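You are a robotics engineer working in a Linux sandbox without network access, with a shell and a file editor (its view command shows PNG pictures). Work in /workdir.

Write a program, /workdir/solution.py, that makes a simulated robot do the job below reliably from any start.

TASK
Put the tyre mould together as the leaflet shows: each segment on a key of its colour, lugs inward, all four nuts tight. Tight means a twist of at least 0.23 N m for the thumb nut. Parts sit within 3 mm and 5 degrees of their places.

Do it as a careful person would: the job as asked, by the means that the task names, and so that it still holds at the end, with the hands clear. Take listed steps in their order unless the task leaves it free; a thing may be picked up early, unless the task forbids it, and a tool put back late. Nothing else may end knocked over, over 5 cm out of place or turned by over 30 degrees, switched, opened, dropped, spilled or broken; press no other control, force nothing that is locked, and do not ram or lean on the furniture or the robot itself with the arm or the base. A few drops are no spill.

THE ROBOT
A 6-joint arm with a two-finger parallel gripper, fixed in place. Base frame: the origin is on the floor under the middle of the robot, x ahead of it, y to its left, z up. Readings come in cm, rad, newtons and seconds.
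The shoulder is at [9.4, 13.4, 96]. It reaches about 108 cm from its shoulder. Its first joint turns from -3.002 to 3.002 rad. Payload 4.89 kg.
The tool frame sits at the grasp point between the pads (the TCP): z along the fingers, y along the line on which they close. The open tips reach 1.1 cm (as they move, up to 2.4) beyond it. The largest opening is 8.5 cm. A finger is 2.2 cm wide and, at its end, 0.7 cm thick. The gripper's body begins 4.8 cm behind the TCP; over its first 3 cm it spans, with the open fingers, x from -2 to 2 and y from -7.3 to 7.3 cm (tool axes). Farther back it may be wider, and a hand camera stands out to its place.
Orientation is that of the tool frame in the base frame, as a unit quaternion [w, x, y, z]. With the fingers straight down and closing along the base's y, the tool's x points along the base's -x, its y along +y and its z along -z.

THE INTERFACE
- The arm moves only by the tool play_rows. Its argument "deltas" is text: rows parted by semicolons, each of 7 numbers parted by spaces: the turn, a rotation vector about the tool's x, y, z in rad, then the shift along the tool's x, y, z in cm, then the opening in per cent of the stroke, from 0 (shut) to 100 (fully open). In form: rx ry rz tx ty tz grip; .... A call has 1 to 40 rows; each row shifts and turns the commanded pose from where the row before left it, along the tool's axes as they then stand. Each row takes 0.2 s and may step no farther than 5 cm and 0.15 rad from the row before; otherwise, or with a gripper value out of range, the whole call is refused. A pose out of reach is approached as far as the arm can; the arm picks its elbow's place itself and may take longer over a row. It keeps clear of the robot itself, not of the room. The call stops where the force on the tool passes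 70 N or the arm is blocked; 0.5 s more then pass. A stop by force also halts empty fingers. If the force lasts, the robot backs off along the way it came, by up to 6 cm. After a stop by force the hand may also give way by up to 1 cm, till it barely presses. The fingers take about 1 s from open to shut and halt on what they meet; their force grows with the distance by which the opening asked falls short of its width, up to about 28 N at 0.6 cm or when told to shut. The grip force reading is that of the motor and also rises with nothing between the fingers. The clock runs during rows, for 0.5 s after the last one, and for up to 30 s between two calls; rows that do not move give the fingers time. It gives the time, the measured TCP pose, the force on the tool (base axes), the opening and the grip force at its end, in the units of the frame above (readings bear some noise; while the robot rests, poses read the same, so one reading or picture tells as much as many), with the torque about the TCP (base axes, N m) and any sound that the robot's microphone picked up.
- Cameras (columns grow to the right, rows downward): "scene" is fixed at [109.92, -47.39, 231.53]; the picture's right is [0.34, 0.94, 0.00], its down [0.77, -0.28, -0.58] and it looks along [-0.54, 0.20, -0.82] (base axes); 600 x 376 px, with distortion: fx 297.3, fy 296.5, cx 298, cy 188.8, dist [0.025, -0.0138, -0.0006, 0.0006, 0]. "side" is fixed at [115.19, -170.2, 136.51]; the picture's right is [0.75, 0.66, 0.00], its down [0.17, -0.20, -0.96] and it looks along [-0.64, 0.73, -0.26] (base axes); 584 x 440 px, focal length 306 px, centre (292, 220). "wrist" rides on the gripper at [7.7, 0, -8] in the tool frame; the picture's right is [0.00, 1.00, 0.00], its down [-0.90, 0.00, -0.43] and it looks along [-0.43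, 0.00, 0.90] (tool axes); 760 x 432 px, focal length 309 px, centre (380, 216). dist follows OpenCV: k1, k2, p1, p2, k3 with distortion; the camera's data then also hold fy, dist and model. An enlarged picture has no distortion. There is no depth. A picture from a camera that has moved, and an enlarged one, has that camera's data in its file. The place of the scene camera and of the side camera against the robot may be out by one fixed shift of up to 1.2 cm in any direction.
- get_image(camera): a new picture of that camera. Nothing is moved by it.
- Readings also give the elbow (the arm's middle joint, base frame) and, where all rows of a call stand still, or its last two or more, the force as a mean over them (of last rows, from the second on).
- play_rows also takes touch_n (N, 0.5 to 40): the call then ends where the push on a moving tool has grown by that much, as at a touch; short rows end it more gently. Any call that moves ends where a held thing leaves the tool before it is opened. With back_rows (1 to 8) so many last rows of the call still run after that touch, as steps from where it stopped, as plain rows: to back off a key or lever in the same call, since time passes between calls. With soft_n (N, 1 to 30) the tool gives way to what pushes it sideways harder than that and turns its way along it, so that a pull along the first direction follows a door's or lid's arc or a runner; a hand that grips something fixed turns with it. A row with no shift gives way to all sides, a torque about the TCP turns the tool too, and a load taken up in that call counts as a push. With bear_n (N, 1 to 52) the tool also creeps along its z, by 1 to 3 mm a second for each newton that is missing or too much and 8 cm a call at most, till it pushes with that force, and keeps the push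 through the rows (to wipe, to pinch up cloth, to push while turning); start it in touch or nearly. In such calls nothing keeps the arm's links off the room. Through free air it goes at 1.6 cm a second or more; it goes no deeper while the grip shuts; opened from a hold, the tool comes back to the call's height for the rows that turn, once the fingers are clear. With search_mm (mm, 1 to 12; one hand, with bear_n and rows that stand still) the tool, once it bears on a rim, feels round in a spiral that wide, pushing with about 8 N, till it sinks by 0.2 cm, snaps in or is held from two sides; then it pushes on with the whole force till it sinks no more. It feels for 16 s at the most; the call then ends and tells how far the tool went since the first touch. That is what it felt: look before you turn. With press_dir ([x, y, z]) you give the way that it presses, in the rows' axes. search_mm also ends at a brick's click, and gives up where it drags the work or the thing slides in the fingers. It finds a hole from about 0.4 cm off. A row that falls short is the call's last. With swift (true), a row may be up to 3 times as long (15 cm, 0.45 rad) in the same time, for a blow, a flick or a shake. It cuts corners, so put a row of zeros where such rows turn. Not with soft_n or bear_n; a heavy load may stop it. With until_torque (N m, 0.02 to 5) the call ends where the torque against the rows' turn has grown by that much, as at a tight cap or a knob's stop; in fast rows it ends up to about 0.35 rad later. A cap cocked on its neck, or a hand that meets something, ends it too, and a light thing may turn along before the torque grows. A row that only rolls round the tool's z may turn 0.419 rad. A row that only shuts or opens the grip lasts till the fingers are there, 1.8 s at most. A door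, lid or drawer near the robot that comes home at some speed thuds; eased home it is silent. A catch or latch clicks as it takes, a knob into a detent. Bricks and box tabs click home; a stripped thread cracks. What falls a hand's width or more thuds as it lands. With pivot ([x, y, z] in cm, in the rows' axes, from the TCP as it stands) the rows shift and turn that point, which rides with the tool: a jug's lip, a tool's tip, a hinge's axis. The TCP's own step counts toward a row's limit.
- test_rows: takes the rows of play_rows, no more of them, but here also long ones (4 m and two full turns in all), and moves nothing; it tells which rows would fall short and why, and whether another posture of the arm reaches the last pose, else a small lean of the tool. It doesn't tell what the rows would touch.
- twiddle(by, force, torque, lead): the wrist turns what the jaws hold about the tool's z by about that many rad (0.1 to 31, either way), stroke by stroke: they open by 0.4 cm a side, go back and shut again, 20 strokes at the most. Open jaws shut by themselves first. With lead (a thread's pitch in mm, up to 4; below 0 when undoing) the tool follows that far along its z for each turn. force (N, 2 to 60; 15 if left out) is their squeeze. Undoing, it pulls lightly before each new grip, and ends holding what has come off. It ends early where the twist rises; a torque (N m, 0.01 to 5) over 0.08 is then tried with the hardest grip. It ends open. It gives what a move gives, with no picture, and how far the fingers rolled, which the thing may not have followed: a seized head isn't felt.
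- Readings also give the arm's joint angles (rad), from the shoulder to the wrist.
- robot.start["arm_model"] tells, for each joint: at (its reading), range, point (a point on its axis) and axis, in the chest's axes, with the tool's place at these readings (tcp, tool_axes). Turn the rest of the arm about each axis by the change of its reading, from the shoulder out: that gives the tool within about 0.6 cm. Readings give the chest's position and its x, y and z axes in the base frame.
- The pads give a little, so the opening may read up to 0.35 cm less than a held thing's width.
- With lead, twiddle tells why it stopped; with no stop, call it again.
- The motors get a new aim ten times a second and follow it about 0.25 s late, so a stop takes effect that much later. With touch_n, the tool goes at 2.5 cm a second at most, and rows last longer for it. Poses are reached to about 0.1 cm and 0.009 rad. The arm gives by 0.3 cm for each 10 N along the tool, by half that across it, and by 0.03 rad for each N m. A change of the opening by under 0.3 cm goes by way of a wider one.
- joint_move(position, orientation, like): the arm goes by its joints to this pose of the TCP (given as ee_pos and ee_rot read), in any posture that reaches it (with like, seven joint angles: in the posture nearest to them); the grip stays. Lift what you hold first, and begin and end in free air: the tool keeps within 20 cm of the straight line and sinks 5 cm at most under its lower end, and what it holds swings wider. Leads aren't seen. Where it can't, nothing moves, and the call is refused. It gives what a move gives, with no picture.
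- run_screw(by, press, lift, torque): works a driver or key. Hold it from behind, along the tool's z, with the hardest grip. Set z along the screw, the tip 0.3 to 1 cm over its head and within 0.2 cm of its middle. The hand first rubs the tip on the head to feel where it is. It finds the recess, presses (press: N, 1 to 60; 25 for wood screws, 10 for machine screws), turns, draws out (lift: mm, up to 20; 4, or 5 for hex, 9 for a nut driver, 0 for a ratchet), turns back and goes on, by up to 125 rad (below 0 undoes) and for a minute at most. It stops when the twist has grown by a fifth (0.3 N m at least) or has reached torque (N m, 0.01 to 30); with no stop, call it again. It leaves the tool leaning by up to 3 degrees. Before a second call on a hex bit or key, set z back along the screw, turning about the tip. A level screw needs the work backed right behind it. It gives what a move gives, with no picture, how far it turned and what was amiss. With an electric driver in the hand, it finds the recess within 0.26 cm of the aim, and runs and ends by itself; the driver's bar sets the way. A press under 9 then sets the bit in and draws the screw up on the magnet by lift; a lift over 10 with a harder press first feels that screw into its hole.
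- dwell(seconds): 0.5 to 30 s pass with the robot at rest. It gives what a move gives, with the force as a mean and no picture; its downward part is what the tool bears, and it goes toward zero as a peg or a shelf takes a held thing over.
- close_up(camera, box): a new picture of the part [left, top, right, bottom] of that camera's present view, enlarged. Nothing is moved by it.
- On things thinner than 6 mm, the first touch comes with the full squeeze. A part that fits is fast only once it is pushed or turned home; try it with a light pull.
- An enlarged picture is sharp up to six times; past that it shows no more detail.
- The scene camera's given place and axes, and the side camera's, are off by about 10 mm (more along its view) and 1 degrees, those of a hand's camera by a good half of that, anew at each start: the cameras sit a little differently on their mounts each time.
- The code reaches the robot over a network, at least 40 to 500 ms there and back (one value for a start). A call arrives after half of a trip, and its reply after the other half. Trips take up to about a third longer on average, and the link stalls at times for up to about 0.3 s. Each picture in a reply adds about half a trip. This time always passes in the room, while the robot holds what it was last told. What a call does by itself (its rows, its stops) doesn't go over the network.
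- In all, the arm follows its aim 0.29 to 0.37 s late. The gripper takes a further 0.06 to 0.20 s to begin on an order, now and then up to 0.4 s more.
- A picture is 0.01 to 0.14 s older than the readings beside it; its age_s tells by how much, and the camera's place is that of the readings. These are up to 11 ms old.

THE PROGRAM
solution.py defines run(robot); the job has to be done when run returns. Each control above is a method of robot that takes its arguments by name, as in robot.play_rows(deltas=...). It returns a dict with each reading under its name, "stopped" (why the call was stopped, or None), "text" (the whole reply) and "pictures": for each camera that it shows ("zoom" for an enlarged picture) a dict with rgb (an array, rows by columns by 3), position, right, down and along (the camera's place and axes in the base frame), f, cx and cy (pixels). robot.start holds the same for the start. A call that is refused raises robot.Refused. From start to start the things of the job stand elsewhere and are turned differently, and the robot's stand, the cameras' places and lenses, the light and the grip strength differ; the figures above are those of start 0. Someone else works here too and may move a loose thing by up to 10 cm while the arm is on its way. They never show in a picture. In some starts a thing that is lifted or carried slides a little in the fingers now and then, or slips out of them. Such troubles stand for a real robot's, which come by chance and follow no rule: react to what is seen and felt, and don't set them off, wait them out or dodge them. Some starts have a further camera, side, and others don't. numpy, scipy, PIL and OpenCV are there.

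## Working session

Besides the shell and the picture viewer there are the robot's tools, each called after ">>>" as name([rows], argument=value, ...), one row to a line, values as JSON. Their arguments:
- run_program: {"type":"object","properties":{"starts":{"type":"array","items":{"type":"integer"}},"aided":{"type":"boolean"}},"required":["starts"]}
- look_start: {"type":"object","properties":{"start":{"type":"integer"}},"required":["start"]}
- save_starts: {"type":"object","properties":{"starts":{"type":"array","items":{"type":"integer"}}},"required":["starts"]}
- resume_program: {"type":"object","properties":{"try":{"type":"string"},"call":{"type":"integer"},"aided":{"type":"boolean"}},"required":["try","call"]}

Start 0 reads:
t: 0.0
ee_pos: [50.64, 2.44, 111.27]
ee_rot: [0.001, 0.0, 1.0, 0.0]
wrist_force: [0.6, -1.0, -0.1]
ft_torque: [0.0, 0.05, 0.02]
finger_gap: 8.52
gripper_force: 0.1
joint angles: [-0.25, -0.154, 0.0, 1.789, 1.637, 1.571, -0.25]
elbow: [-0.24, 2.15, 138.05]
chest position: [0.01, 0.01, 96.02]
chest axes: [[1.0, 0.0, 0.0], [0.0, 1.0, 0.0], [0.0, 0.0, 1.0]]
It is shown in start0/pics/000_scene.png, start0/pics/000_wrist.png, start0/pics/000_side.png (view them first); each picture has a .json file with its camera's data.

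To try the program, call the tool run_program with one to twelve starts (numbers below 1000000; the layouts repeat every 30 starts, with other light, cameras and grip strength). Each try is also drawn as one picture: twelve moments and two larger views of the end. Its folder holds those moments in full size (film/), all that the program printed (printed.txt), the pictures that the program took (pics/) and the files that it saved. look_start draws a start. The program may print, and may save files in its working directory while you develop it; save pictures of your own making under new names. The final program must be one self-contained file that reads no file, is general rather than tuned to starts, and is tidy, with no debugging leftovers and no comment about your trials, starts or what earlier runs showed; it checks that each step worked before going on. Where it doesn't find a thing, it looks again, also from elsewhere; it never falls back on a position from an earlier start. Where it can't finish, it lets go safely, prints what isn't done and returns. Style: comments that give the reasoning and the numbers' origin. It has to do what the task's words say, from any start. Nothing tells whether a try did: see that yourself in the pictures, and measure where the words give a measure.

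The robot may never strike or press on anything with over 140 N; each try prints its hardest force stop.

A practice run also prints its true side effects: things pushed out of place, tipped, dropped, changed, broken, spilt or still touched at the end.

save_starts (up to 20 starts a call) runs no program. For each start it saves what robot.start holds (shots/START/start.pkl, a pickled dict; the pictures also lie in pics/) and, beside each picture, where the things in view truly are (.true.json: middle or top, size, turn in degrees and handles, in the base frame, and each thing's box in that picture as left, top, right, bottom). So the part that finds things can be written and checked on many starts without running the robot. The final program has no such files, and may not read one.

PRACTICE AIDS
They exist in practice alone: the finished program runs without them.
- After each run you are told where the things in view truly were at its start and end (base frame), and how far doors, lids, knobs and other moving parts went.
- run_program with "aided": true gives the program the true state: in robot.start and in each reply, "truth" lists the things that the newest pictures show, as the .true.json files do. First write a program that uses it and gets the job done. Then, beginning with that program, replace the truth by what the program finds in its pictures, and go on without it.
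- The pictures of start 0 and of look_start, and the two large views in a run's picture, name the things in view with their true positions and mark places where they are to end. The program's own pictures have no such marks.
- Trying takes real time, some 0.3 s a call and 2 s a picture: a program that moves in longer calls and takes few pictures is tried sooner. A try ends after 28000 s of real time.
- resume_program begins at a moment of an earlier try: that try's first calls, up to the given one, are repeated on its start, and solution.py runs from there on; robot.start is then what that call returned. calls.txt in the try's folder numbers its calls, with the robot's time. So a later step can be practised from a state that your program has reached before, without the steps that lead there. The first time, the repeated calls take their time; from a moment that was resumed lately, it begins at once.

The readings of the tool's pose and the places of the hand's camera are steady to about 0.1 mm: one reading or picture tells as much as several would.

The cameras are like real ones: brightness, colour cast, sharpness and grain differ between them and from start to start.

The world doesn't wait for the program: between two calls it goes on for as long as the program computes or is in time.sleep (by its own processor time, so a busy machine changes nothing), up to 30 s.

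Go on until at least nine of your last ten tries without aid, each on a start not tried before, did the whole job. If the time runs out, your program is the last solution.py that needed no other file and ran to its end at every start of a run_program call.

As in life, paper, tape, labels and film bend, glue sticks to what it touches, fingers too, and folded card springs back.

```bash
cd /workdir; ls -laR . | head -50; for f in start0/pics/*.json; do echo $f; cat $f; echo; done; nproc; free -g; python3 -c "import cv2, scipy, numpy; print(cv2.__version__, scipy.__version__, numpy.__version__)"
```

```text
.:
total 16
drwxr-xr-x  4 agent agent 4096 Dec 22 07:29 .
drwxr-xr-x 22 root  root  4096 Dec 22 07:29 ..
drwxr-xr-x  2 agent agent 4096 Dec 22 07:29 pics
drwxr-xr-x  3 agent agent 4096 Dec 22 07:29 start0

./pics:
total 8
drwxr-xr-x 2 agent agent 4096 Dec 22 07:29 .
drwxr-xr-x 4 agent agent 4096 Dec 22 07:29 ..

./start0:
total 12
drwxr-xr-x 3 agent agent 4096 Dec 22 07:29 .
drwxr-xr-x 4 agent agent 4096 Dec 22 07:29 ..
drwxr-xr-x 2 agent agent 4096 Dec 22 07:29 pics

./start0/pics:
total 1100
drwxr-xr-x 2 agent agent   4096 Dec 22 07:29 .
drwxr-xr-x 3 agent agent   4096 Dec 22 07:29 ..
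-rw-r--r-- 1 agent agent    274 Jan  1  1970 000_scene.json
-rw-r--r-- 1 agent agent 331341 Jan  1  1970 000_scene.png
-rw-r--r-- 1 agent agent    197 Jan  1  1970 000_side.json
-rw-r--r-- 1 agent agent 350229 Jan  1  1970 000_side.png
-rw-r--r-- 1 agent agent    193 Jan  1  1970 000_wrist.json
-rw-r--r-- 1 agent agent 418861 Jan  1  1970 000_wrist.png
start0/pics/000_scene.json
{"position": [109.92, -47.39, 231.53], "right": [0.3441, 0.9389, 0.0], "down": [0.7661, -0.2808, -0.5782], "along": [-0.5429, 0.199, -0.8159], "f": 297.3, "cx": 298.0, "cy": 188.8, "fy": 296.5, "dist": [0.025, -0.0138, -0.0006, 0.0006, 0], "model": "radial", "age_s": 0.064}
start0/pics/000_side.json
{"position": [115.19, -170.2, 136.51], "right": [0.7518, 0.6594, 0.0], "down": [0.1739, -0.1983, -0.9646], "along": [-0.6361, 0.7252, -0.2638], "f": 305.9, "cx": 292.0, "cy": 220.0, "age_s": 0.118}
start0/pics/000_wrist.json
{"position": [42.95, 2.52, 119.31], "right": [0.0002, 1.0, -0.0006], "down": [0.9029, 0.0002, 0.4298], "along": [0.4298, -0.0006, -0.9029], "f": 309.3, "cx": 380.0, "cy": 216.0, "age_s": 0.055}
2
               total        used        free      shared  buff/cache   available
Mem:               3           0           3           0           0           3
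Swap:              0           0           0
4.12.0 1.16.1 2.3.5
```

View /workdir/start0/pics/000_scene.png

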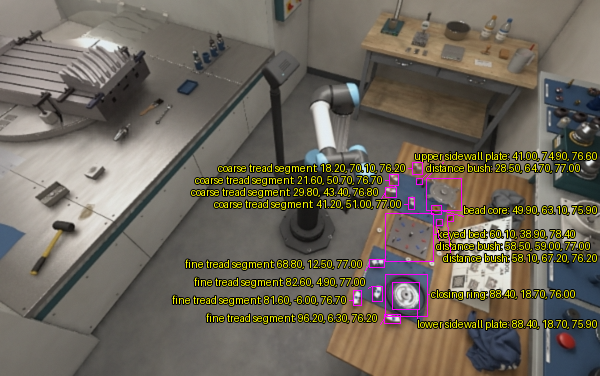

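View /workdir/start0/pics/000_wrist.png

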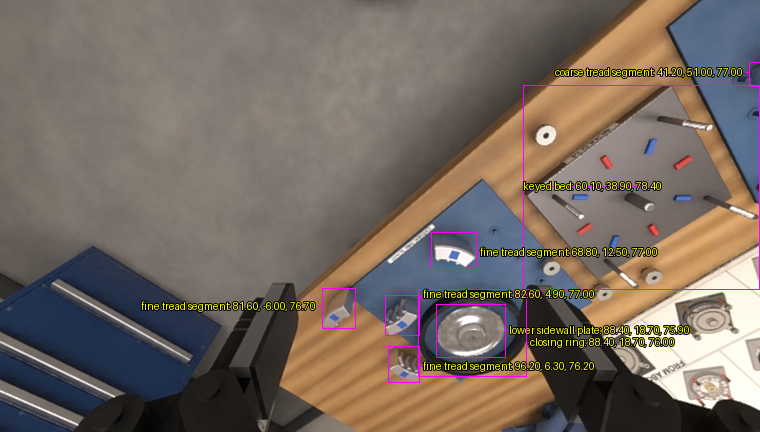

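View /workdir/start0/pics/000_side.png

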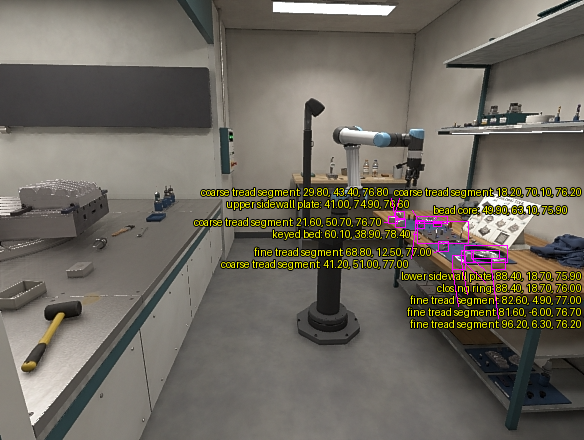

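>>> save_starts(starts=[0,1,2,3,4,5,6,7,8,9,10,11,12,13,14,15,16,17,18,19])

```text
shots/0: start.pkl, pics/000_scene.true.json, pics/000_wrist.true.json, pics/000_side.true.json
shots/1: start.pkl, pics/000_scene.true.json, pics/000_wrist.true.json, pics/000_side.true.json
shots/2: start.pkl, pics/000_scene.true.json, pics/000_wrist.true.json, pics/000_side.true.json
shots/3: start.pkl, pics/000_scene.true.json, pics/000_wrist.true.json, pics/000_side.true.json
shots/4: start.pkl, pics/000_scene.true.json, pics/000_wrist.true.json, pics/000_side.true.json
shots/5: start.pkl, pics/000_scene.true.json, pics/000_wrist.true.json, pics/000_side.true.json
shots/6: start.pkl, pics/000_scene.true.json, pics/000_wrist.true.json, pics/000_side.true.json
shots/7: start.pkl, pics/000_scene.true.json, pics/000_wrist.true.json, pics/000_side.true.json
shots/8: start.pkl, pics/000_scene.true.json, pics/000_wrist.true.json, pics/000_side.true.json
shots/9: start.pkl, pics/000_scene.true.json, pics/000_wrist.true.json, pics/000_side.true.json
shots/10: start.pkl, pics/000_scene.true.json, pics/000_wrist.true.json, pics/000_side.true.json
shots/11: start.pkl, pics/000_scene.true.json, pics/000_wrist.true.json, pics/000_side.true.json
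shots/12: start.pkl, pics/000_scene.true.json, pics/000_wrist.true.json, pics/000_side.true.json
shots/13: start.pkl, pics/000_scene.true.json, pics/000_wrist.true.json, pics/000_side.true.json
shots/14: start.pkl, pics/000_scene.true.json, pics/000_wrist.true.json, pics/000_side.true.json
shots/15: start.pkl, pics/000_scene.true.json, pics/000_wrist.true.json, pics/000_side.true.json
shots/16: start.pkl, pics/000_scene.true.json, pics/000_wrist.true.json, pics/000_side.true.json
shots/17: start.pkl, pics/000_scene.true.json, pics/000_wrist.true.json, pics/000_side.true.json
shots/18: start.pkl, pics/000_scene.true.json, pics/000_wrist.true.json, pics/000_side.true.json
shots/19: start.pkl, pics/000_scene.true.json, pics/000_wrist.true.json, pics/000_side.true.json
```

>>> look_start(start=1)

```text
t: 0.0
ee_pos: [47.54, 26.33, 100.97]
ee_rot: [0.0, 0.0, 1.0, 0.0]
wrist_force: [0.2, -0.5, 0.4]
ft_torque: [0.01, 0.01, -0.03]
finger_gap: 8.52
gripper_force: 0.1
joint angles: [0.29, 0.01, 0.0, 1.906, 1.918, 1.571, 0.29]
elbow: [6.35, 0.67, 138.78]
chest position: [-0.0, 0.01, 96.02]
chest axes: [[1.0, 0.0, 0.0], [0.0, 1.0, 0.0], [0.0, 0.0, 1.0]]
pictures: runs/002_start1/pics/000_scene.png, runs/002_start1/pics/000_wrist.png, runs/002_start1/pics/000_side.png
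```

```bash
cd /workdir; ls; cat shots/0/pics/000_scene.true.json; echo; cat shots/0/pics/000_wrist.true.json; echo; python3 -c "
import pickle
s=pickle.load(open('shots/0/start.pkl','rb'))
for k,v in s.items():
    if k=='pictures':
        for c,p in v.items(): print(c,{a:(b if a!='rgb' else b.shape) for a,b in p.items()})
    else: print(k,v)
"
```

```text
pics
runs
shots
start0
{"time_s": 0.0, "things": [{"name": "keyed bed", "centre": [60.1, 38.9, 78.4], "size": [22.0, 22.0, 8.8], "yaw": -45.0, "tilt": 0, "foot_top_z": [74.0, 82.8], "box": [385, 213, 433, 261]}, {"name": "lower sidewall plate", "centre": [88.4, 18.7, 75.9], "size": [12.9, 12.9, 2.2], "yaw": -45.0, "tilt": 0, "foot_top_z": [74.8, 77.0], "box": [392, 282, 419, 309]}, {"name": "bead core", "centre": [49.9, 63.1, 75.9], "size": [5.4, 5.4, 2.2], "yaw": 132.0, "tilt": 0, "foot_top_z": [74.8, 77.0], "box": [431, 205, 441, 214]}, {"name": "closing ring", "centre": [88.4, 18.7, 76.0], "size": [20.1, 20.1, 2.4], "yaw": -45.0, "tilt": 0, "foot_top_z": [74.8, 77.2], "box": [385, 274, 427, 316]}, {"name": "upper sidewall plate", "centre": [41.0, 74.9, 76.6], "size": [18.5, 18.5, 2.6], "yaw": 42.0, "tilt": 4, "foot_top_z": [74.4, 78.7], "box": [426, 178, 461, 210]}, {"name": "coarse tread segment", "centre": [18.2, 70.1, 76.2], "size": [6.7, 3.1, 4.4], "yaw": 3.0, "tilt": 0, "foot_top_z": [74.0, 78.4], "box": [412, 162, 422, 174]}, {"name": "fine tread segment", "centre": [68.8, 12.5, 77.0], "size": [6.7, 3.2, 4.4], "yaw": 74.0, "tilt": 0, "foot_top_z": [74.8, 79.2], "box": [369, 259, 384, 267]}, {"name": "coarse tread segment", "centre": [41.2, 51.0, 77.0], "size": [6.7, 3.1, 4.4], "yaw": -27.0, "tilt": 0, "foot_top_z": [74.8, 79.2], "box": [408, 197, 414, 209]}, {"name": "fine tread segment", "centre": [82.6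, 4.9, 77.0], "size": [6.7, 3.2, 4.4], "yaw": -45.0, "tilt": 0, "foot_top_z": [74.8, 79.2], "box": [372, 286, 382, 301]}, {"name": "coarse tread segment", "centre": [21.6, 50.7, 76.7], "size": [6.7, 3.1, 4.4], "yaw": -174.0, "tilt": 11, "foot_top_z": [73.9, 79.5], "box": [389, 174, 398, 185]}, {"name": "fine tread segment", "centre": [81.6, -6.0, 76.7], "size": [6.7, 3.2, 4.4], "yaw": 139.0, "tilt": 9, "foot_top_z": [74.0, 79.4], "box": [353, 290, 361, 305]}, {"name": "coarse tread segment", "centre": [29.8, 43.4, 76.8], "size": [6.7, 3.1, 4.4], "yaw": -136.0, "tilt": 12, "foot_top_z": [74.0, 79.7], "box": [385, 187, 396, 197]}, {"name": "fine tread segment", "centre": [96.2, 6.3, 76.2], "size": [6.7, 3.2, 4.4], "yaw": -123.0, "tilt": 0, "foot_top_z": [74.0, 78.4], "box": [384, 314, 400, 323]}, {"name": "distance bush", "centre": [58.5, 59.0, 77.0], "size": [1.8, 1.8, 4.4], "yaw": -98.0, "tilt": 0, "foot_top_z": [74.8, 79.2], "box": [436, 219, 442, 225]}, {"name": "distance bush", "centre": [58.1, 67.2, 76.2], "size": [1.8, 1.8, 4.4], "yaw": 114.0, "tilt": 0, "foot_top_z": [74.0, 78.4], "box": [447, 215, 453, 221]}, {"name": "distance bush", "centre": [28.5, 64.7, 77.0], "size": [1.8, 1.8, 4.4], "yaw": -7.0, "tilt": 0, "foot_top_z": [74.8, 79.2], "box": [416, 178, 422, 184]}]}
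{"time_s": 0.0, "things": [{"name": "keyed bed", "centre": [60.1, 38.9, 78.4], "size": [22.0, 22.0, 8.8], "yaw": -45.0, "tilt": 0, "foot_top_z": [74.0, 82.8], "box": [523, 85, 759, 289]}, {"name": "lower sidewall plate", "centre": [88.4, 18.7, 75.9], "size": [12.9, 12.9, 2.2], "yaw": -45.0, "tilt": 0, "foot_top_z": [74.8, 77.0], "box": [436, 304, 505, 357]}, {"name": "bead core", "centre": [49.9, 63.1, 75.9], "size": [5.4, 5.4, 2.2], "yaw": 132.0, "tilt": 0, "foot_top_z": [74.8, 77.0]}, {"name": "closing ring", "centre": [88.4, 18.7, 76.0], "size": [20.1, 20.1, 2.4], "yaw": -45.0, "tilt": 0, "foot_top_z": [74.8, 77.2], "box": [418, 289, 526, 376]}, {"name": "upper sidewall plate", "centre": [41.0, 74.9, 76.6], "size": [18.5, 18.5, 2.6], "yaw": 42.0, "tilt": 4, "foot_top_z": [74.4, 78.7]}, {"name": "coarse tread segment", "centre": [18.2, 70.1, 76.2], "size": [6.7, 3.1, 4.4], "yaw": 3.0, "tilt": 0, "foot_top_z": [74.0, 78.4]}, {"name": "fine tread segment", "centre": [68.8, 12.5, 77.0], "size": [6.7, 3.2, 4.4], "yaw": 74.0, "tilt": 0, "foot_top_z": [74.8, 79.2], "box": [431, 232, 476, 267]}, {"name": "coarse tread segment", "centre": [41.2, 51.0, 77.0], "size": [6.7, 3.1, 4.4], "yaw": -27.0, "tilt": 0, "foot_top_z": [74.8, 79.2], "box": [749, 62, 760, 86]}, {"name": "fine tread segment", "centre": [82.6, 4.9, 77.0], "size": [6.7, 3.2, 4.4], "yaw": -45.0, "tilt": 0, "foot_top_z": [74.8, 79.2], "box": [385, 295, 419, 335]}, {"name": "coarse tread segment", "centre": [21.6, 50.7, 76.7], "size": [6.7, 3.1, 4.4], "yaw": -174.0, "tilt": 11, "foot_top_z": [73.9, 79.5]}, {"name": "fine tread segment", "centre": [81.6, -6.0, 76.7], "size": [6.7, 3.2, 4.4], "yaw": 139.0, "tilt": 9, "foot_top_z": [74.0, 79.4], "box": [322, 288, 355, 328]}, {"name": "coarse tread segment", "centre":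 [29.8, 43.4, 76.8], "size": [6.7, 3.1, 4.4], "yaw": -136.0, "tilt": 12, "foot_top_z": [74.0, 79.7]}, {"name": "fine tread segment", "centre": [96.2, 6.3, 76.2], "size": [6.7, 3.2, 4.4], "yaw": -123.0, "tilt": 0, "foot_top_z": [74.0, 78.4], "box": [388, 346, 419, 382]}, {"name": "distance bush", "centre": [58.5, 59.0, 77.0], "size": [1.8, 1.8, 4.4], "yaw": -98.0, "tilt": 0, "foot_top_z": [74.8, 79.2]}, {"name": "distance bush", "centre": [58.1, 67.2, 76.2], "size": [1.8, 1.8, 4.4], "yaw": 114.0, "tilt": 0, "foot_top_z": [74.0, 78.4]}, {"name": "distance bush", "centre": [28.5, 64.7, 77.0], "size": [1.8, 1.8, 4.4], "yaw": -7.0, "tilt": 0, "foot_top_z": [74.8, 79.2]}]}
stopped None
text t: 0.0
ee_pos: [50.64, 2.44, 111.27]
ee_rot: [0.001, 0.0, 1.0, 0.0]
wrist_force: [0.6, -1.0, -0.1]
ft_torque: [0.0, 0.05, 0.02]
finger_gap: 8.52
gripper_force: 0.1
joint angles: [-0.25, -0.154, 0.0, 1.789, 1.637, 1.571, -0.25]
elbow: [-0.24, 2.15, 138.05]
chest position: [0.01, 0.01, 96.02]
chest axes: [[1.0, 0.0, 0.0], [0.0, 1.0, 0.0], [0.0, 0.0, 1.0]]
t 0.0
ee_pos [50.64, 2.44, 111.27]
ee_rot [0.001, 0.0, 1.0, 0.0]
wrist_force [0.6, -1.0, -0.1]
ft_torque [0.0, 0.05, 0.02]
finger_gap 8.52
gripper_force 0.1
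joint angles [-0.25, -0.154, 0.0, 1.789, 1.637, 1.571, -0.25]
elbow [-0.24, 2.15, 138.05]
chest position [0.01, 0.01, 96.02]
chest axes [[1.0, 0.0, 0.0], [0.0, 1.0, 0.0], [0.0, 0.0, 1.0]]
scene {'position': array([109.92, -47.39, 231.53]), 'right': array([0.3441, 0.9389, 0.    ]), 'down': array([ 0.7661, -0.2808, -0.5782]), 'along': array([-0.5429,  0.199 , -0.8159]), 'f': 297.3, 'cx': 298.0, 'cy': 188.8, 'fy': 296.5, 'dist': array([ 0.025 , -0.0138, -0.0006,  0.0006,  0.    ]), 'model': 'radial', 'age_s': 0.064, 'rgb': (376, 600, 3)}
wrist {'position': array([ 42.95,   2.52, 119.31]), 'right': array([ 2.e-04,  1.e+00, -6.e-04]), 'down': array([9.029e-01, 2.000e-04, 4.298e-01]), 'along': array([ 4.298e-01, -6.000e-04, -9.029e-01]), 'f': 309.3, 'cx': 380.0, 'cy': 216.0, 'age_s': 0.055, 'rgb': (432, 760, 3)}
side {'position': array([ 115.19, -170.2 ,  136.51]), 'right': array([0.7518, 0.6594, 0.    ]), 'down': array([ 0.1739, -0.1983, -0.9646]), 'along': array([-0.6361,  0.7252, -0.2638]), 'f': 305.9, 'cx': 292.0, 'cy': 220.0, 'age_s': 0.118, 'rgb': (440, 584, 3)}
arm_model {'at': [-0.25011, -0.15289, 0.0, 1.78914, 1.63694, 1.5701, -0.24976], 'range': [[-2.96706, 2.96706], [-1.65806, 1.95477], [0.0, 0.0], [0.03491, 2.86234], [-1.15192, 4.76475], [-2.96706, 2.96706], [-3.05433, 3.05433]], 'point': [[6.0, 0.0, 0.0], [9.42, 13.37, 0.0], [9.42, 13.37, 0.0], [-0.1, 2.28, 42.0], [37.8, -7.4, 39.44], [40.94, 4.9, 39.44], [50.64, 2.43, 29.45]], 'axis': [[0.0, 0.0, 1.0], [0.2475, 0.9689, 0.0], [0.0, 0.0, 0.0], [0.2475, 0.9689, 0.0], [-0.2475, -0.9689, 0.0], [-0.9689, 0.2475, -0.0007], [0.0009, 0.0005, -1.0]], 'slides': [False, False, False, False, False, False, False], 'tcp': [50.65, 2.44, 15.25], 'tool_axes': [[-1.0, 0.0003, -0.0009], [0.0003, 1.0, 0.0005], [0.0009, 0.0005, -1.0]]}
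```

>>> save_starts(starts=[20,21,22,23,24,25,26,27,28,29])

```text
shots/20: start.pkl, pics/000_scene.true.json, pics/000_wrist.true.json, pics/000_side.true.json
shots/21: start.pkl, pics/000_scene.true.json, pics/000_wrist.true.json, pics/000_side.true.json
shots/22: start.pkl, pics/000_scene.true.json, pics/000_wrist.true.json, pics/000_side.true.json
shots/23: start.pkl, pics/000_scene.true.json, pics/000_wrist.true.json, pics/000_side.true.json
shots/24: start.pkl, pics/000_scene.true.json, pics/000_wrist.true.json, pics/000_side.true.json
shots/25: start.pkl, pics/000_scene.true.json, pics/000_wrist.true.json, pics/000_side.true.json
shots/26: start.pkl, pics/000_scene.true.json, pics/000_wrist.true.json, pics/000_side.true.json
shots/27: start.pkl, pics/000_scene.true.json, pics/000_wrist.true.json, pics/000_side.true.json
shots/28: start.pkl, pics/000_scene.true.json, pics/000_wrist.true.json, pics/000_side.true.json
shots/29: start.pkl, pics/000_scene.true.json, pics/000_wrist.true.json, pics/000_side.true.json
```

View /workdir/runs/002_start1/pics/000_wrist.png

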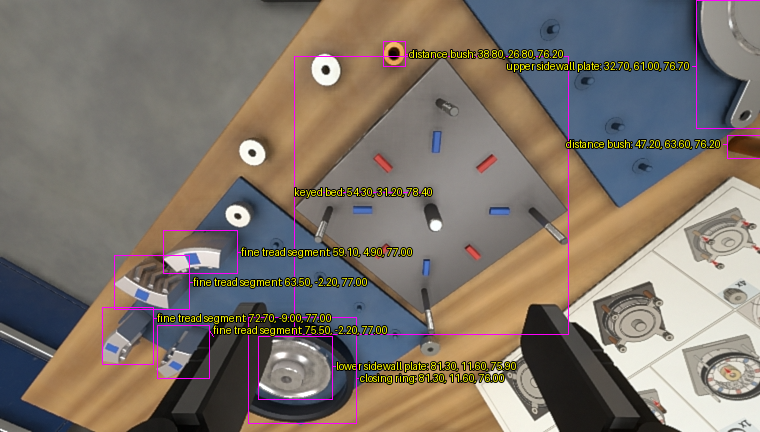

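```bash
cd /workdir; mkdir -p my; cat > my/mont.py <<'E'
import pickle, numpy as np, cv2, json
for part in range(3):
    ims=[]
    for s in range(part*10,part*10+10):
        st=pickle.load(open(f'shots/{s}/start.pkl','rb'))
        im=st['pictures']['wrist']['rgb'][:,:,::-1].copy()
        cv2.putText(im,str(s),(5,25),0,0.9,(0,255,255),2)
        ims.append(cv2.resize(im,(570,324)))
    ims+= [np.zeros_like(ims[0])]*2
    cv2.imwrite(f'my/wr{part}.png',np.vstack([np.hstack(ims[i*3:i*3+3]) for i in range(4)]))
for s in range(30):
    st=pickle.load(open(f'shots/{s}/start.pkl','rb'))
    t=json.load(open(f'shots/{s}/pics/000_scene.true.json'))['things']
    print(s, st['ee_pos'], list(st['pictures']), st['pictures']['wrist']['f'], st['pictures']['scene']['position'], st['chest position'], st['arm_model']['point'][1], st['joint angles'])
    for x in t:
        if x['name'] in('keyed bed','lower sidewall plate','closing ring','upper sidewall plate','bead core'): print('    ',x['name'],x['centre'],x['size'],x['yaw'],x['tilt'])
E
python3 my/mont.py
```

```text
0 [50.64, 2.44, 111.27] ['scene', 'wrist', 'side'] 309.3 [109.92 -47.39 231.53] [0.01, 0.01, 96.02] [9.42, 13.37, 0.0] [-0.25, -0.154, 0.0, 1.789, 1.637, 1.571, -0.25]
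     keyed bed [60.1, 38.9, 78.4] [22.0, 22.0, 8.8] -45.0 0
     lower sidewall plate [88.4, 18.7, 75.9] [12.9, 12.9, 2.2] -45.0 0
     bead core [49.9, 63.1, 75.9] [5.4, 5.4, 2.2] 132.0 0
     closing ring [88.4, 18.7, 76.0] [20.1, 20.1, 2.4] -45.0 0
     upper sidewall plate [41.0, 74.9, 76.6] [18.5, 18.5, 2.6] 42.0 4
1 [47.54, 26.33, 100.97] ['scene', 'wrist', 'side'] 309.3 [ 129.42 -109.92  171.54] [-0.0, 0.01, 96.02] [2.07, 13.23, 0.0] [0.29, 0.01, 0.0, 1.906, 1.918, 1.571, 0.29]
     keyed bed [54.3, 31.2, 78.4] [22.0, 22.0, 8.8] -45.0 0
     lower sidewall plate [81.3, 11.6, 75.9] [12.9, 12.9, 2.2] -45.0 0
     bead core [21.1, 38.1, 75.7] [5.4, 5.4, 2.2] 116.0 15
     closing ring [81.3, 11.6, 76.0] [20.1, 20.1, 2.4] -45.0 0
     upper sidewall plate [32.7, 61.0, 76.7] [18.5, 18.5, 2.6] -45.0 0
2 [46.7, 24.23, 111.12] ['scene', 'wrist', 'side'] 309.3 [124.64 -67.72 198.12] [-0.01, 0.01, 96.02] [2.58, 13.37, 0.0] [0.251, -0.087, 0.0, 1.735, 1.649, 1.571, 0.25]
     keyed bed [53.0, 53.0, 78.4] [22.0, 22.0, 8.8] -45.0 0
     lower sidewall plate [81.1, 31.8, 75.9] [12.9, 12.9, 2.2] -46.0 0
     bead core [32.9, 65.7, 75.9] [5.4, 5.4, 2.2] -51.0 0
     closing ring [81.1, 31.8, 76.0] [20.1, 20.1, 2.4] -46.0 0
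     upper sidewall plate [36.1, 90.3, 76.6] [18.5, 18.5, 2.6] -77.0 4
3 [36.64, 53.11, 107.0] ['scene', 'wrist', 'side'] 309.3 [  76.76 -135.54  221.45] [0.01, 0.0, 95.98] [-4.16, 9.34, 0.0] [0.827, 0.264, 0.0, 1.456, 1.721, 1.571, 0.827]
     keyed bed [49.5, 35.4, 78.4] [22.0, 22.0, 8.8] -45.0 0
     lower sidewall plate [77.8, 15.1, 75.9] [12.9, 12.9, 2.2] -45.0 0
     bead core [23.3, 41.8, 75.9] [5.4, 5.4, 2.2] -153.0 0
     closing ring [77.8, 15.1, 76.0] [20.1, 20.1, 2.4] -45.0 0
     upper sidewall plate [27.7, 70.4, 76.6] [18.5, 18.5, 2.6] 35.0 4
4 [60.8, 17.62, 111.26] ['scene', 'wrist', 'side'] 309.3 [  88.07 -123.88  213.06] [0.0, -0.0, 96.0] [4.95, 13.76, 0.0] [0.077, 0.162, 0.0, 1.471, 1.634, 1.571, 0.077]
     keyed bed [46.0, 38.9, 78.4] [22.0, 22.0, 8.8] -45.0 0
     lower sidewall plate [75.0, 19.9, 75.9] [12.9, 12.9, 2.2] -42.0 0
     bead core [22.5, 36.4, 75.6] [5.4, 5.4, 2.2] 74.0 14
     closing ring [75.0, 19.9, 76.0] [20.1, 20.1, 2.4] -42.0 0
     upper sidewall plate [25.7, 68.1, 76.7] [18.5, 18.5, 2.6] -45.0 0
5 [43.32, 34.6, 110.57] ['scene', 'wrist', 'side'] 309.3 [ 106.38 -120.29  199.64] [0.01, -0.02, 96.0] [-0.39, 12.23, 0.0] [0.482, 0.002, 0.0, 1.665, 1.667, 1.571, 0.482]
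     keyed bed [49.5, 35.4, 78.4] [22.0, 22.0, 8.8] -45.0 0
     lower sidewall plate [77.8, 15.1, 75.9] [12.9, 12.9, 2.2] -45.0 0
     bead core [41.6, 19.7, 75.1] [5.4, 5.4, 2.2] -154.0 0
     closing ring [77.8, 15.1, 76.0] [20.1, 20.1, 2.4] -45.0 0
     upper sidewall plate [33.2, 69.4, 76.5] [18.5, 18.5, 2.6] -124.0 7
6 [32.9, 45.94, 109.24] ['scene', 'wrist', 'side'] 309.3 [ 120.82 -114.    188.61] [0.01, -0.01, 96.01] [-3.77, 9.74, 0.0] [0.787, 0.063, 0.0, 1.635, 1.698, 1.571, 0.787]
     keyed bed [52.4, 44.3, 78.4] [22.0, 22.0, 8.8] -140.0 0
     lower sidewall plate [81.3, 25.7, 75.9] [12.9, 12.9, 2.2] -45.0 0
     bead core [36.9, 37.0, 75.1] [5.4, 5.4, 2.2] 48.0 0
     closing ring [81.3, 25.7, 76.0] [20.1, 20.1, 2.4] -45.0 0
     upper sidewall plate [30.7, 78.6, 76.7] [18.5, 18.5, 2.6] -109.0 0
7 [41.87, 24.02, 109.88] ['scene', 'wrist', 'side'] 309.3 [177.13 -81.33 175.93] [0.01, 0.02, 95.99] [2.26, 13.28, 0.0] [0.274, -0.19, 0.0, 1.854, 1.665, 1.571, 0.274]
     keyed bed [54.3, 39.4, 78.4] [22.0, 22.0, 8.8] -46.0 0
     lower sidewall plate [81.3, 18.7, 75.9] [12.9, 12.9, 2.2] -45.0 0
     bead core [35.7, 33.5, 75.1] [5.4, 5.4, 2.2] -16.0 0
     closing ring [81.3, 18.7, 76.0] [20.1, 20.1, 2.4] -45.0 0
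     upper sidewall plate [37.0, 76.5, 76.3] [18.5, 18.5, 2.6] 176.0 5
8 [54.31, 26.16, 110.29] ['scene', 'wrist', 'side'] 309.3 [  92.28 -153.27  201.01] [-0.0, 0.02, 95.99] [2.59, 13.37, 0.0] [0.25, 0.099, 0.0, 1.567, 1.669, 1.571, 0.25]
     keyed bed [51.6, 36.2, 78.4] [22.0, 22.0, 8.8] -44.0 0
     lower sidewall plate [77.8, 15.1, 75.9] [12.9, 12.9, 2.2] -45.0 0
     bead core [35.2, 25.2, 75.1] [5.4, 5.4, 2.2] 118.0 0
     closing ring [77.8, 15.1, 76.0] [20.1, 20.1, 2.4] -45.0 0
     upper sidewall plate [30.7, 70.4, 76.6] [18.5, 18.5, 2.6] -155.0 4
9 [59.46, 24.19, 105.29] ['scene', 'wrist', 'side'] 309.3 [  79.99 -122.93  228.81] [-0.01, -0.0, 96.0] [3.33, 13.54, 0.0] [0.195, 0.208, 0.0, 1.571, 1.778, 1.571, 0.195]
     keyed bed [50.0, 28.4, 78.4] [22.0, 22.0, 8.8] -45.0 0
     lower sidewall plate [77.8, 8.1, 75.9] [12.9, 12.9, 2.2] -45.0 0
     bead core [25.8, 26.7, 75.7] [5.4, 5.4, 2.2] 176.0 17
     closing ring [77.8, 8.1, 76.0] [20.1, 20.1, 2.4] -45.0 0
     upper sidewall plate [29.2, 57.5, 76.7] [18.5, 18.5, 2.6] -45.0 0
10 [60.0, -16.66, 104.12] ['scene', 'wrist', 'side'] 309.3 [128.97 -54.82 196.28] [0.0, 0.0, 96.0] [13.08, 11.85, 0.0] [-0.539, 0.162, 0.0, 1.655, 1.819, 1.571, -0.539]
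     keyed bed [46.0, 31.8, 78.4] [22.0, 22.0, 8.8] -45.0 0
     lower sidewall plate [74.2, 11.6, 75.9] [12.9, 12.9, 2.2] -45.0 0
     bead core [19.1, 32.5, 75.6] [5.4, 5.4, 2.2] 134.0 14
     closing ring [74.2, 11.6, 76.0] [20.1, 20.1, 2.4] -45.0 0
     upper sidewall plate [29.0, 69.4, 76.4] [18.5, 18.5, 2.6] 99.0 5
11 [32.3, 46.73, 109.17] ['scene', 'wrist', 'side'] 309.3 [  86.37 -149.33  203.7 ] [0.0, -0.01, 95.99] [-3.95, 9.56, 0.0] [0.805, 0.072, 0.0, 1.628, 1.7, 1.571, 0.805]
     keyed bed [49.5, 42.4, 78.4] [22.0, 22.0, 8.8] -45.0 0
     lower sidewall plate [77.8, 22.2, 75.9] [12.9, 12.9, 2.2] -45.0 0
     bead core [36.1, 29.4, 75.1] [5.4, 5.4, 2.2] 171.0 0
     closing ring [77.8, 22.2, 76.0] [20.1, 20.1, 2.4] -45.0 0
     upper sidewall plate [29.2, 72.1, 76.7] [18.5, 18.5, 2.6] -44.0 0
12 [52.78, 26.7, 104.32] ['scene', 'wrist', 'side'] 309.3 [ 111.84 -165.45  219.96] [0.0, -0.0, 96.0] [2.35, 13.31, 0.0] [0.267, 0.098, 0.0, 1.724, 1.824, 1.571, 0.267]
     keyed bed [47.2, 33.2, 78.4] [22.0, 22.0, 8.8] -43.0 0
     lower sidewall plate [74.2, 11.6, 75.9] [12.9, 12.9, 2.2] -45.0 0
     bead core [7.6, 46.0, 75.9] [5.4, 5.4, 2.2] 61.0 0
     closing ring [74.2, 11.6, 76.0] [20.1, 20.1, 2.4] -45.0 0
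     upper sidewall plate [25.0, 65.2, 76.7] [18.5, 18.5, 2.6] 41.0 0
13 [32.03, 32.86, 103.41] ['scene', 'wrist', 'side'] 309.3 [164.71 -43.15 125.73] [0.02, 0.0, 96.02] [-1.51, 11.58, 0.0] [0.576, -0.194, 0.0, 2.025, 1.831, 1.571, 0.576]
     keyed bed [60.1, 38.9, 78.4] [22.0, 22.0, 8.8] -45.0 0
     lower sidewall plate [88.4, 18.7, 75.9] [12.9, 12.9, 2.2] -45.0 0
     bead core [34.1, 38.8, 75.6] [5.4, 5.4, 2.2] 9.0 12
     closing ring [88.4, 18.7, 76.0] [20.1, 20.1, 2.4] -45.0 0
     upper sidewall plate [37.9, 76.5, 76.4] [18.5, 18.5, 2.6] -121.0 6
14 [56.49, 3.88, 106.82] ['scene', 'wrist', 'side'] 309.3 [ 95.76 -63.69 227.69] [0.0, -0.01, 96.01] [8.62, 13.55, 0.0] [-0.19, 0.009, 0.0, 1.754, 1.763, 1.571, -0.19]
     keyed bed [49.2, 48.1, 78.4] [22.0, 22.0, 8.8] -43.0 0
     lower sidewall plate [78.7, 29.8, 75.9] [12.9, 12.9, 2.2] -46.0 0
     bead core [8.6, 82.2, 75.1] [5.4, 5.4, 2.2] -122.0 0
     closing ring [78.7, 29.8, 76.0] [20.1, 20.1, 2.4] -46.0 0
     upper sidewall plate [30.7, 84.8, 76.6] [18.5, 18.5, 2.6] 161.0 4
15 [39.0, 50.05, 101.74] ['scene', 'wrist', 'side'] 309.3 [  93.44 -131.79  198.31] [0.01, 0.0, 96.0] [-3.53, 9.98, 0.0] [0.763, 0.258, 0.0, 1.6, 1.859, 1.571, 0.761]
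     keyed bed [42.4, 42.4, 78.4] [22.0, 22.0, 8.8] -45.0 0
     lower sidewall plate [70.7, 22.2, 75.9] [12.9, 12.9, 2.2] -45.0 0
     bead core [22.5, 39.7, 75.5] [5.4, 5.4, 2.2] -149.0 11
     closing ring [70.7, 22.2, 76.0] [20.1, 20.1, 2.4] -45.0 0
     upper sidewall plate [22.1, 71.6, 76.7] [18.5, 18.5, 2.6] -45.0 0
16 [37.45, 33.14, 101.87] ['scene', 'wrist', 'side'] 309.3 [  63.46 -134.43  221.55] [0.01, -0.01, 96.01] [-0.78, 12.02, 0.0] [0.513, -0.084, 0.0, 1.974, 1.888, 1.571, 0.513]
     keyed bed [49.5, 49.5, 78.4] [22.0, 22.0, 8.8] -45.0 0
     lower sidewall plate [77.8, 29.3, 75.9] [12.9, 12.9, 2.2] -45.0 0
     bead core [26.8, 46.4, 75.6] [5.4, 5.4, 2.2] 81.0 14
     closing ring [77.8, 29.3, 76.0] [20.1, 20.1, 2.4] -45.0 0
     upper sidewall plate [25.5, 87.0, 76.4] [18.5, 18.5, 2.6] 82.0 5
17 [35.69, 25.48, 109.55] ['scene', 'wrist', 'side'] 309.3 [  81.94 -121.7   214.35] [0.02, -0.0, 96.0] [1.15, 12.92, 0.0] [0.36, -0.295, 0.0, 1.941, 1.646, 1.571, 0.36]
     keyed bed [38.9, 46.0, 78.4] [22.0, 22.0, 8.8] -45.0 0
     lower sidewall plate [67.2, 25.7, 75.9] [12.9, 12.9, 2.2] -45.0 0
     bead core [0.6, 67.0, 75.9] [5.4, 5.4, 2.2] -174.0 0
     closing ring [67.2, 25.7, 76.0] [20.1, 20.1, 2.4] -45.0 0
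     upper sidewall plate [17.2, 81.1, 76.6] [18.5, 18.5, 2.6] 139.0 4
18 [33.02, 31.7, 102.79] ['scene', 'wrist', 'side'] 309.3 [101.77 -94.71 218.7 ] [-0.01, 0.01, 96.01] [-1.07, 11.85, 0.0] [0.538, -0.195, 0.0, 2.044, 1.847, 1.571, 0.539]
     keyed bed [48.5, 35.8, 78.4] [22.0, 22.0, 8.8] -43.0 0
     lower sidewall plate [77.8, 15.1, 75.9] [12.9, 12.9, 2.2] -45.0 0
     bead core [22.2, 37.3, 75.7] [5.4, 5.4, 2.2] -155.0 16
     closing ring [77.8, 15.1, 76.0] [20.1, 20.1, 2.4] -45.0 0
     upper sidewall plate [28.4, 63.7, 76.7] [18.5, 18.5, 2.6] 49.0 0
19 [56.59, 18.51, 108.63] ['scene', 'wrist', 'side'] 309.3 [ 13.65 147.83 120.16] [0.01, -0.02, 96.01] [4.63, 13.73, 0.0] [0.099, 0.079, 0.0, 1.634, 1.712, 1.571, 0.099]
     keyed bed [48.6, 48.3, 78.4] [22.0, 22.0, 8.8] -43.0 0
     lower sidewall plate [77.8, 29.3, 75.9] [12.9, 12.9, 2.2] -45.0 0
     bead core [29.4, 44.3, 75.1] [5.4, 5.4, 2.2] -65.0 0
     closing ring [77.8, 29.3, 76.0] [20.1, 20.1, 2.4] -45.0 0
     upper sidewall plate [28.8, 87.6, 76.4] [18.5, 18.5, 2.6] -48.0 4
20 [55.5, -7.9, 107.09] ['scene', 'wrist', 'side'] 309.3 [  90.24 -104.18  230.05] [-0.01, 0.0, 96.01] [11.74, 12.55, 0.0] [-0.429, -0.005, 0.0, 1.761, 1.756, 1.571, -0.429]
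     keyed bed [51.5, 37.1, 78.4] [22.0, 22.0, 8.8] -45.0 0
     lower sidewall plate [76.7, 14.8, 75.9] [12.9, 12.9, 2.2] -44.0 0
     bead core [22.2, 40.0, 75.9] [5.4, 5.4, 2.2] 42.0 0
     closing ring [76.7, 14.8, 76.0] [20.1, 20.1, 2.4] -44.0 0
     upper sidewall plate [34.3, 73.1, 76.3] [18.5, 18.5, 2.6] -103.0 5
21 [52.07, 20.68, 111.0] ['scene', 'wrist', 'side'] 309.3 [  93.56 -186.53  136.7 ] [0.01, -0.01, 96.0] [3.89, 13.64, 0.0] [0.154, -0.009, 0.0, 1.663, 1.655, 1.571, 0.154]
     keyed bed [53.0, 38.9, 78.4] [22.0, 22.0, 8.8] -45.0 0
     lower sidewall plate [81.3, 18.7, 75.9] [12.9, 12.9, 2.2] -45.0 0
     bead core [36.2, 33.4, 75.1] [5.4, 5.4, 2.2] -45.0 0
     closing ring [81.3, 18.7, 76.0] [20.1, 20.1, 2.4] -45.0 0
     upper sidewall plate [32.7, 68.1, 76.7] [18.5, 18.5, 2.6] -45.0 0
22 [34.15, 36.72, 104.35] ['scene', 'wrist', 'side'] 309.3 [-119.43  107.22  187.79] [-0.01, -0.02, 96.0] [-2.05, 11.21, 0.0] [0.623, -0.087, 0.0, 1.909, 1.822, 1.571, 0.625]
     keyed bed [37.9, 38.9, 78.4] [22.0, 22.0, 8.8] -44.0 0
     lower sidewall plate [67.2, 18.7, 75.9] [12.9, 12.9, 2.2] -45.0 0
     bead core [23.7, 30.1, 75.1] [5.4, 5.4, 2.2] -161.0 0
     closing ring [67.2, 18.7, 76.0] [20.1, 20.1, 2.4] -45.0 0
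     upper sidewall plate [18.6, 68.1, 76.7] [18.5, 18.5, 2.6] -45.0 0
23 [37.71, 45.39, 102.65] ['scene', 'wrist', 'side'] 309.3 [ 116.52 -103.48  205.71] [0.0, -0.0, 96.0] [-3.06, 10.41, 0.0] [0.717, 0.145, 0.0, 1.716, 1.861, 1.571, 0.716]
     keyed bed [60.1, 46.0, 78.4] [22.0, 22.0, 8.8] -45.0 0
     lower sidewall plate [88.4, 25.7, 75.9] [12.9, 12.9, 2.2] -45.0 0
     bead core [54.9, 70.3, 75.9] [5.4, 5.4, 2.2] -75.0 1
     closing ring [88.4, 25.7, 76.0] [20.1, 20.1, 2.4] -45.0 0
     upper sidewall plate [39.8, 75.2, 76.7] [18.5, 18.5, 2.6] -45.0 0
24 [55.71, -6.26, 107.51] ['scene', 'wrist', 'side'] 309.3 [-127.45   96.91  202.32] [-0.01, -0.03, 96.01] [11.33, 12.73, 0.0] [-0.396, -0.009, 0.0, 1.752, 1.745, 1.571, -0.396]
     keyed bed [42.4, 42.4, 78.4] [22.0, 22.0, 8.8] -45.0 0
     lower sidewall plate [70.7, 22.2, 75.9] [12.9, 12.9, 2.2] -45.0 0
     bead core [23.4, 47.2, 75.9] [5.4, 5.4, 2.2] 89.0 0
     closing ring [70.7, 22.2, 76.0] [20.1, 20.1, 2.4] -45.0 0
     upper sidewall plate [22.1, 71.6, 76.7] [18.5, 18.5, 2.6] -45.0 0
25 [35.34, 32.33, 110.47] ['scene', 'wrist', 'side'] 309.3 [  67.72 -128.84  223.46] [-0.01, -0.01, 96.02] [-0.88, 11.96, 0.0] [0.522, -0.178, 0.0, 1.829, 1.651, 1.571, 0.522]
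     keyed bed [41.1, 42.5, 78.4] [22.0, 22.0, 8.8] -44.0 0
     lower sidewall plate [70.7, 22.2, 75.9] [12.9, 12.9, 2.2] -45.0 0
     bead core [11.0, 52.4, 75.9] [5.4, 5.4, 2.2] -92.0 0
     closing ring [70.7, 22.2, 76.0] [20.1, 20.1, 2.4] -45.0 0
     upper sidewall plate [20.3, 76.7, 76.7] [18.5, 18.5, 2.6] 15.0 4
26 [17.31, 43.57, 108.29] ['scene', 'wrist', 'side'] 309.3 [ 113.08 -127.32  146.3 ] [0.0, 0.02, 95.99] [-5.72, 7.29, 0.0] [1.014, -0.138, 0.0, 1.852, 1.714, 1.571, 1.014]
     keyed bed [49.5, 56.6, 78.4] [22.0, 22.0, 8.8] -45.0 0
     lower sidewall plate [77.3, 37.3, 75.9] [12.9, 12.9, 2.2] -45.0 0
     bead core [34.6, 48.8, 75.1] [5.4, 5.4, 2.2] -75.0 0
     closing ring [77.3, 37.3, 76.0] [20.1, 20.1, 2.4] -45.0 0
     upper sidewall plate [32.2, 86.5, 76.7] [18.5, 18.5, 2.6] 47.0 0
27 [24.91, 40.12, 108.93] ['scene', 'wrist', 'side'] 309.3 [ 11.34 115.11 192.3 ] [0.0, -0.0, 96.01] [-4.12, 9.38, 0.0] [0.824, -0.157, 0.0, 1.852, 1.695, 1.571, 0.822]
     keyed bed [66.1, 43.5, 78.4] [22.0, 22.0, 8.8] -135.0 0
     lower sidewall plate [88.4, 18.7, 75.9] [12.9, 12.9, 2.2] -45.0 0
     bead core [52.0, 63.1, 75.9] [5.4, 5.4, 2.2] 152.0 0
     closing ring [88.4, 18.7, 76.0] [20.1, 20.1, 2.4] -45.0 0
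     upper sidewall plate [40.9, 74.0, 76.6] [18.5, 18.5, 2.6] 45.0 4
28 [48.15, 40.0, 107.3] ['scene', 'wrist', 'side'] 309.3 [-187.63   91.36  212.15] [0.0, -0.01, 95.98] [-0.94, 11.93, 0.0] [0.527, 0.185, 0.0, 1.546, 1.731, 1.571, 0.527]
     keyed bed [46.5, 47.7, 78.4] [22.0, 22.0, 8.8] -46.0 0
     lower sidewall plate [74.2, 25.7, 75.9] [12.9, 12.9, 2.2] -45.0 0
     bead core [28.9, 41.2, 75.1] [5.4, 5.4, 2.2] 0.0 0
     closing ring [74.2, 25.7, 76.0] [20.1, 20.1, 2.4] -45.0 0
     upper sidewall plate [29.1, 78.9, 76.7] [18.5, 18.5, 2.6] 164.0 6
29 [47.31, 36.95, 107.88] ['scene', 'wrist', 'side'] 309.3 [-84.51  80.83 232.63] [-0.01, 0.01, 96.01] [-0.44, 12.2, 0.0] [0.485, 0.12, 0.0, 1.607, 1.728, 1.571, 0.485]
     keyed bed [42.4, 35.4, 78.4] [22.0, 22.0, 8.8] -45.0 0
     lower sidewall plate [71.7, 16.0, 75.9] [12.9, 12.9, 2.2] -43.0 0
     bead core [20.4, 44.1, 75.9] [5.4, 5.4, 2.2] 28.0 0
     closing ring [71.7, 16.0, 76.0] [20.1, 20.1, 2.4] -43.0 0
     upper sidewall plate [28.0, 69.6, 76.4] [18.5, 18.5, 2.6] 121.0 6
```

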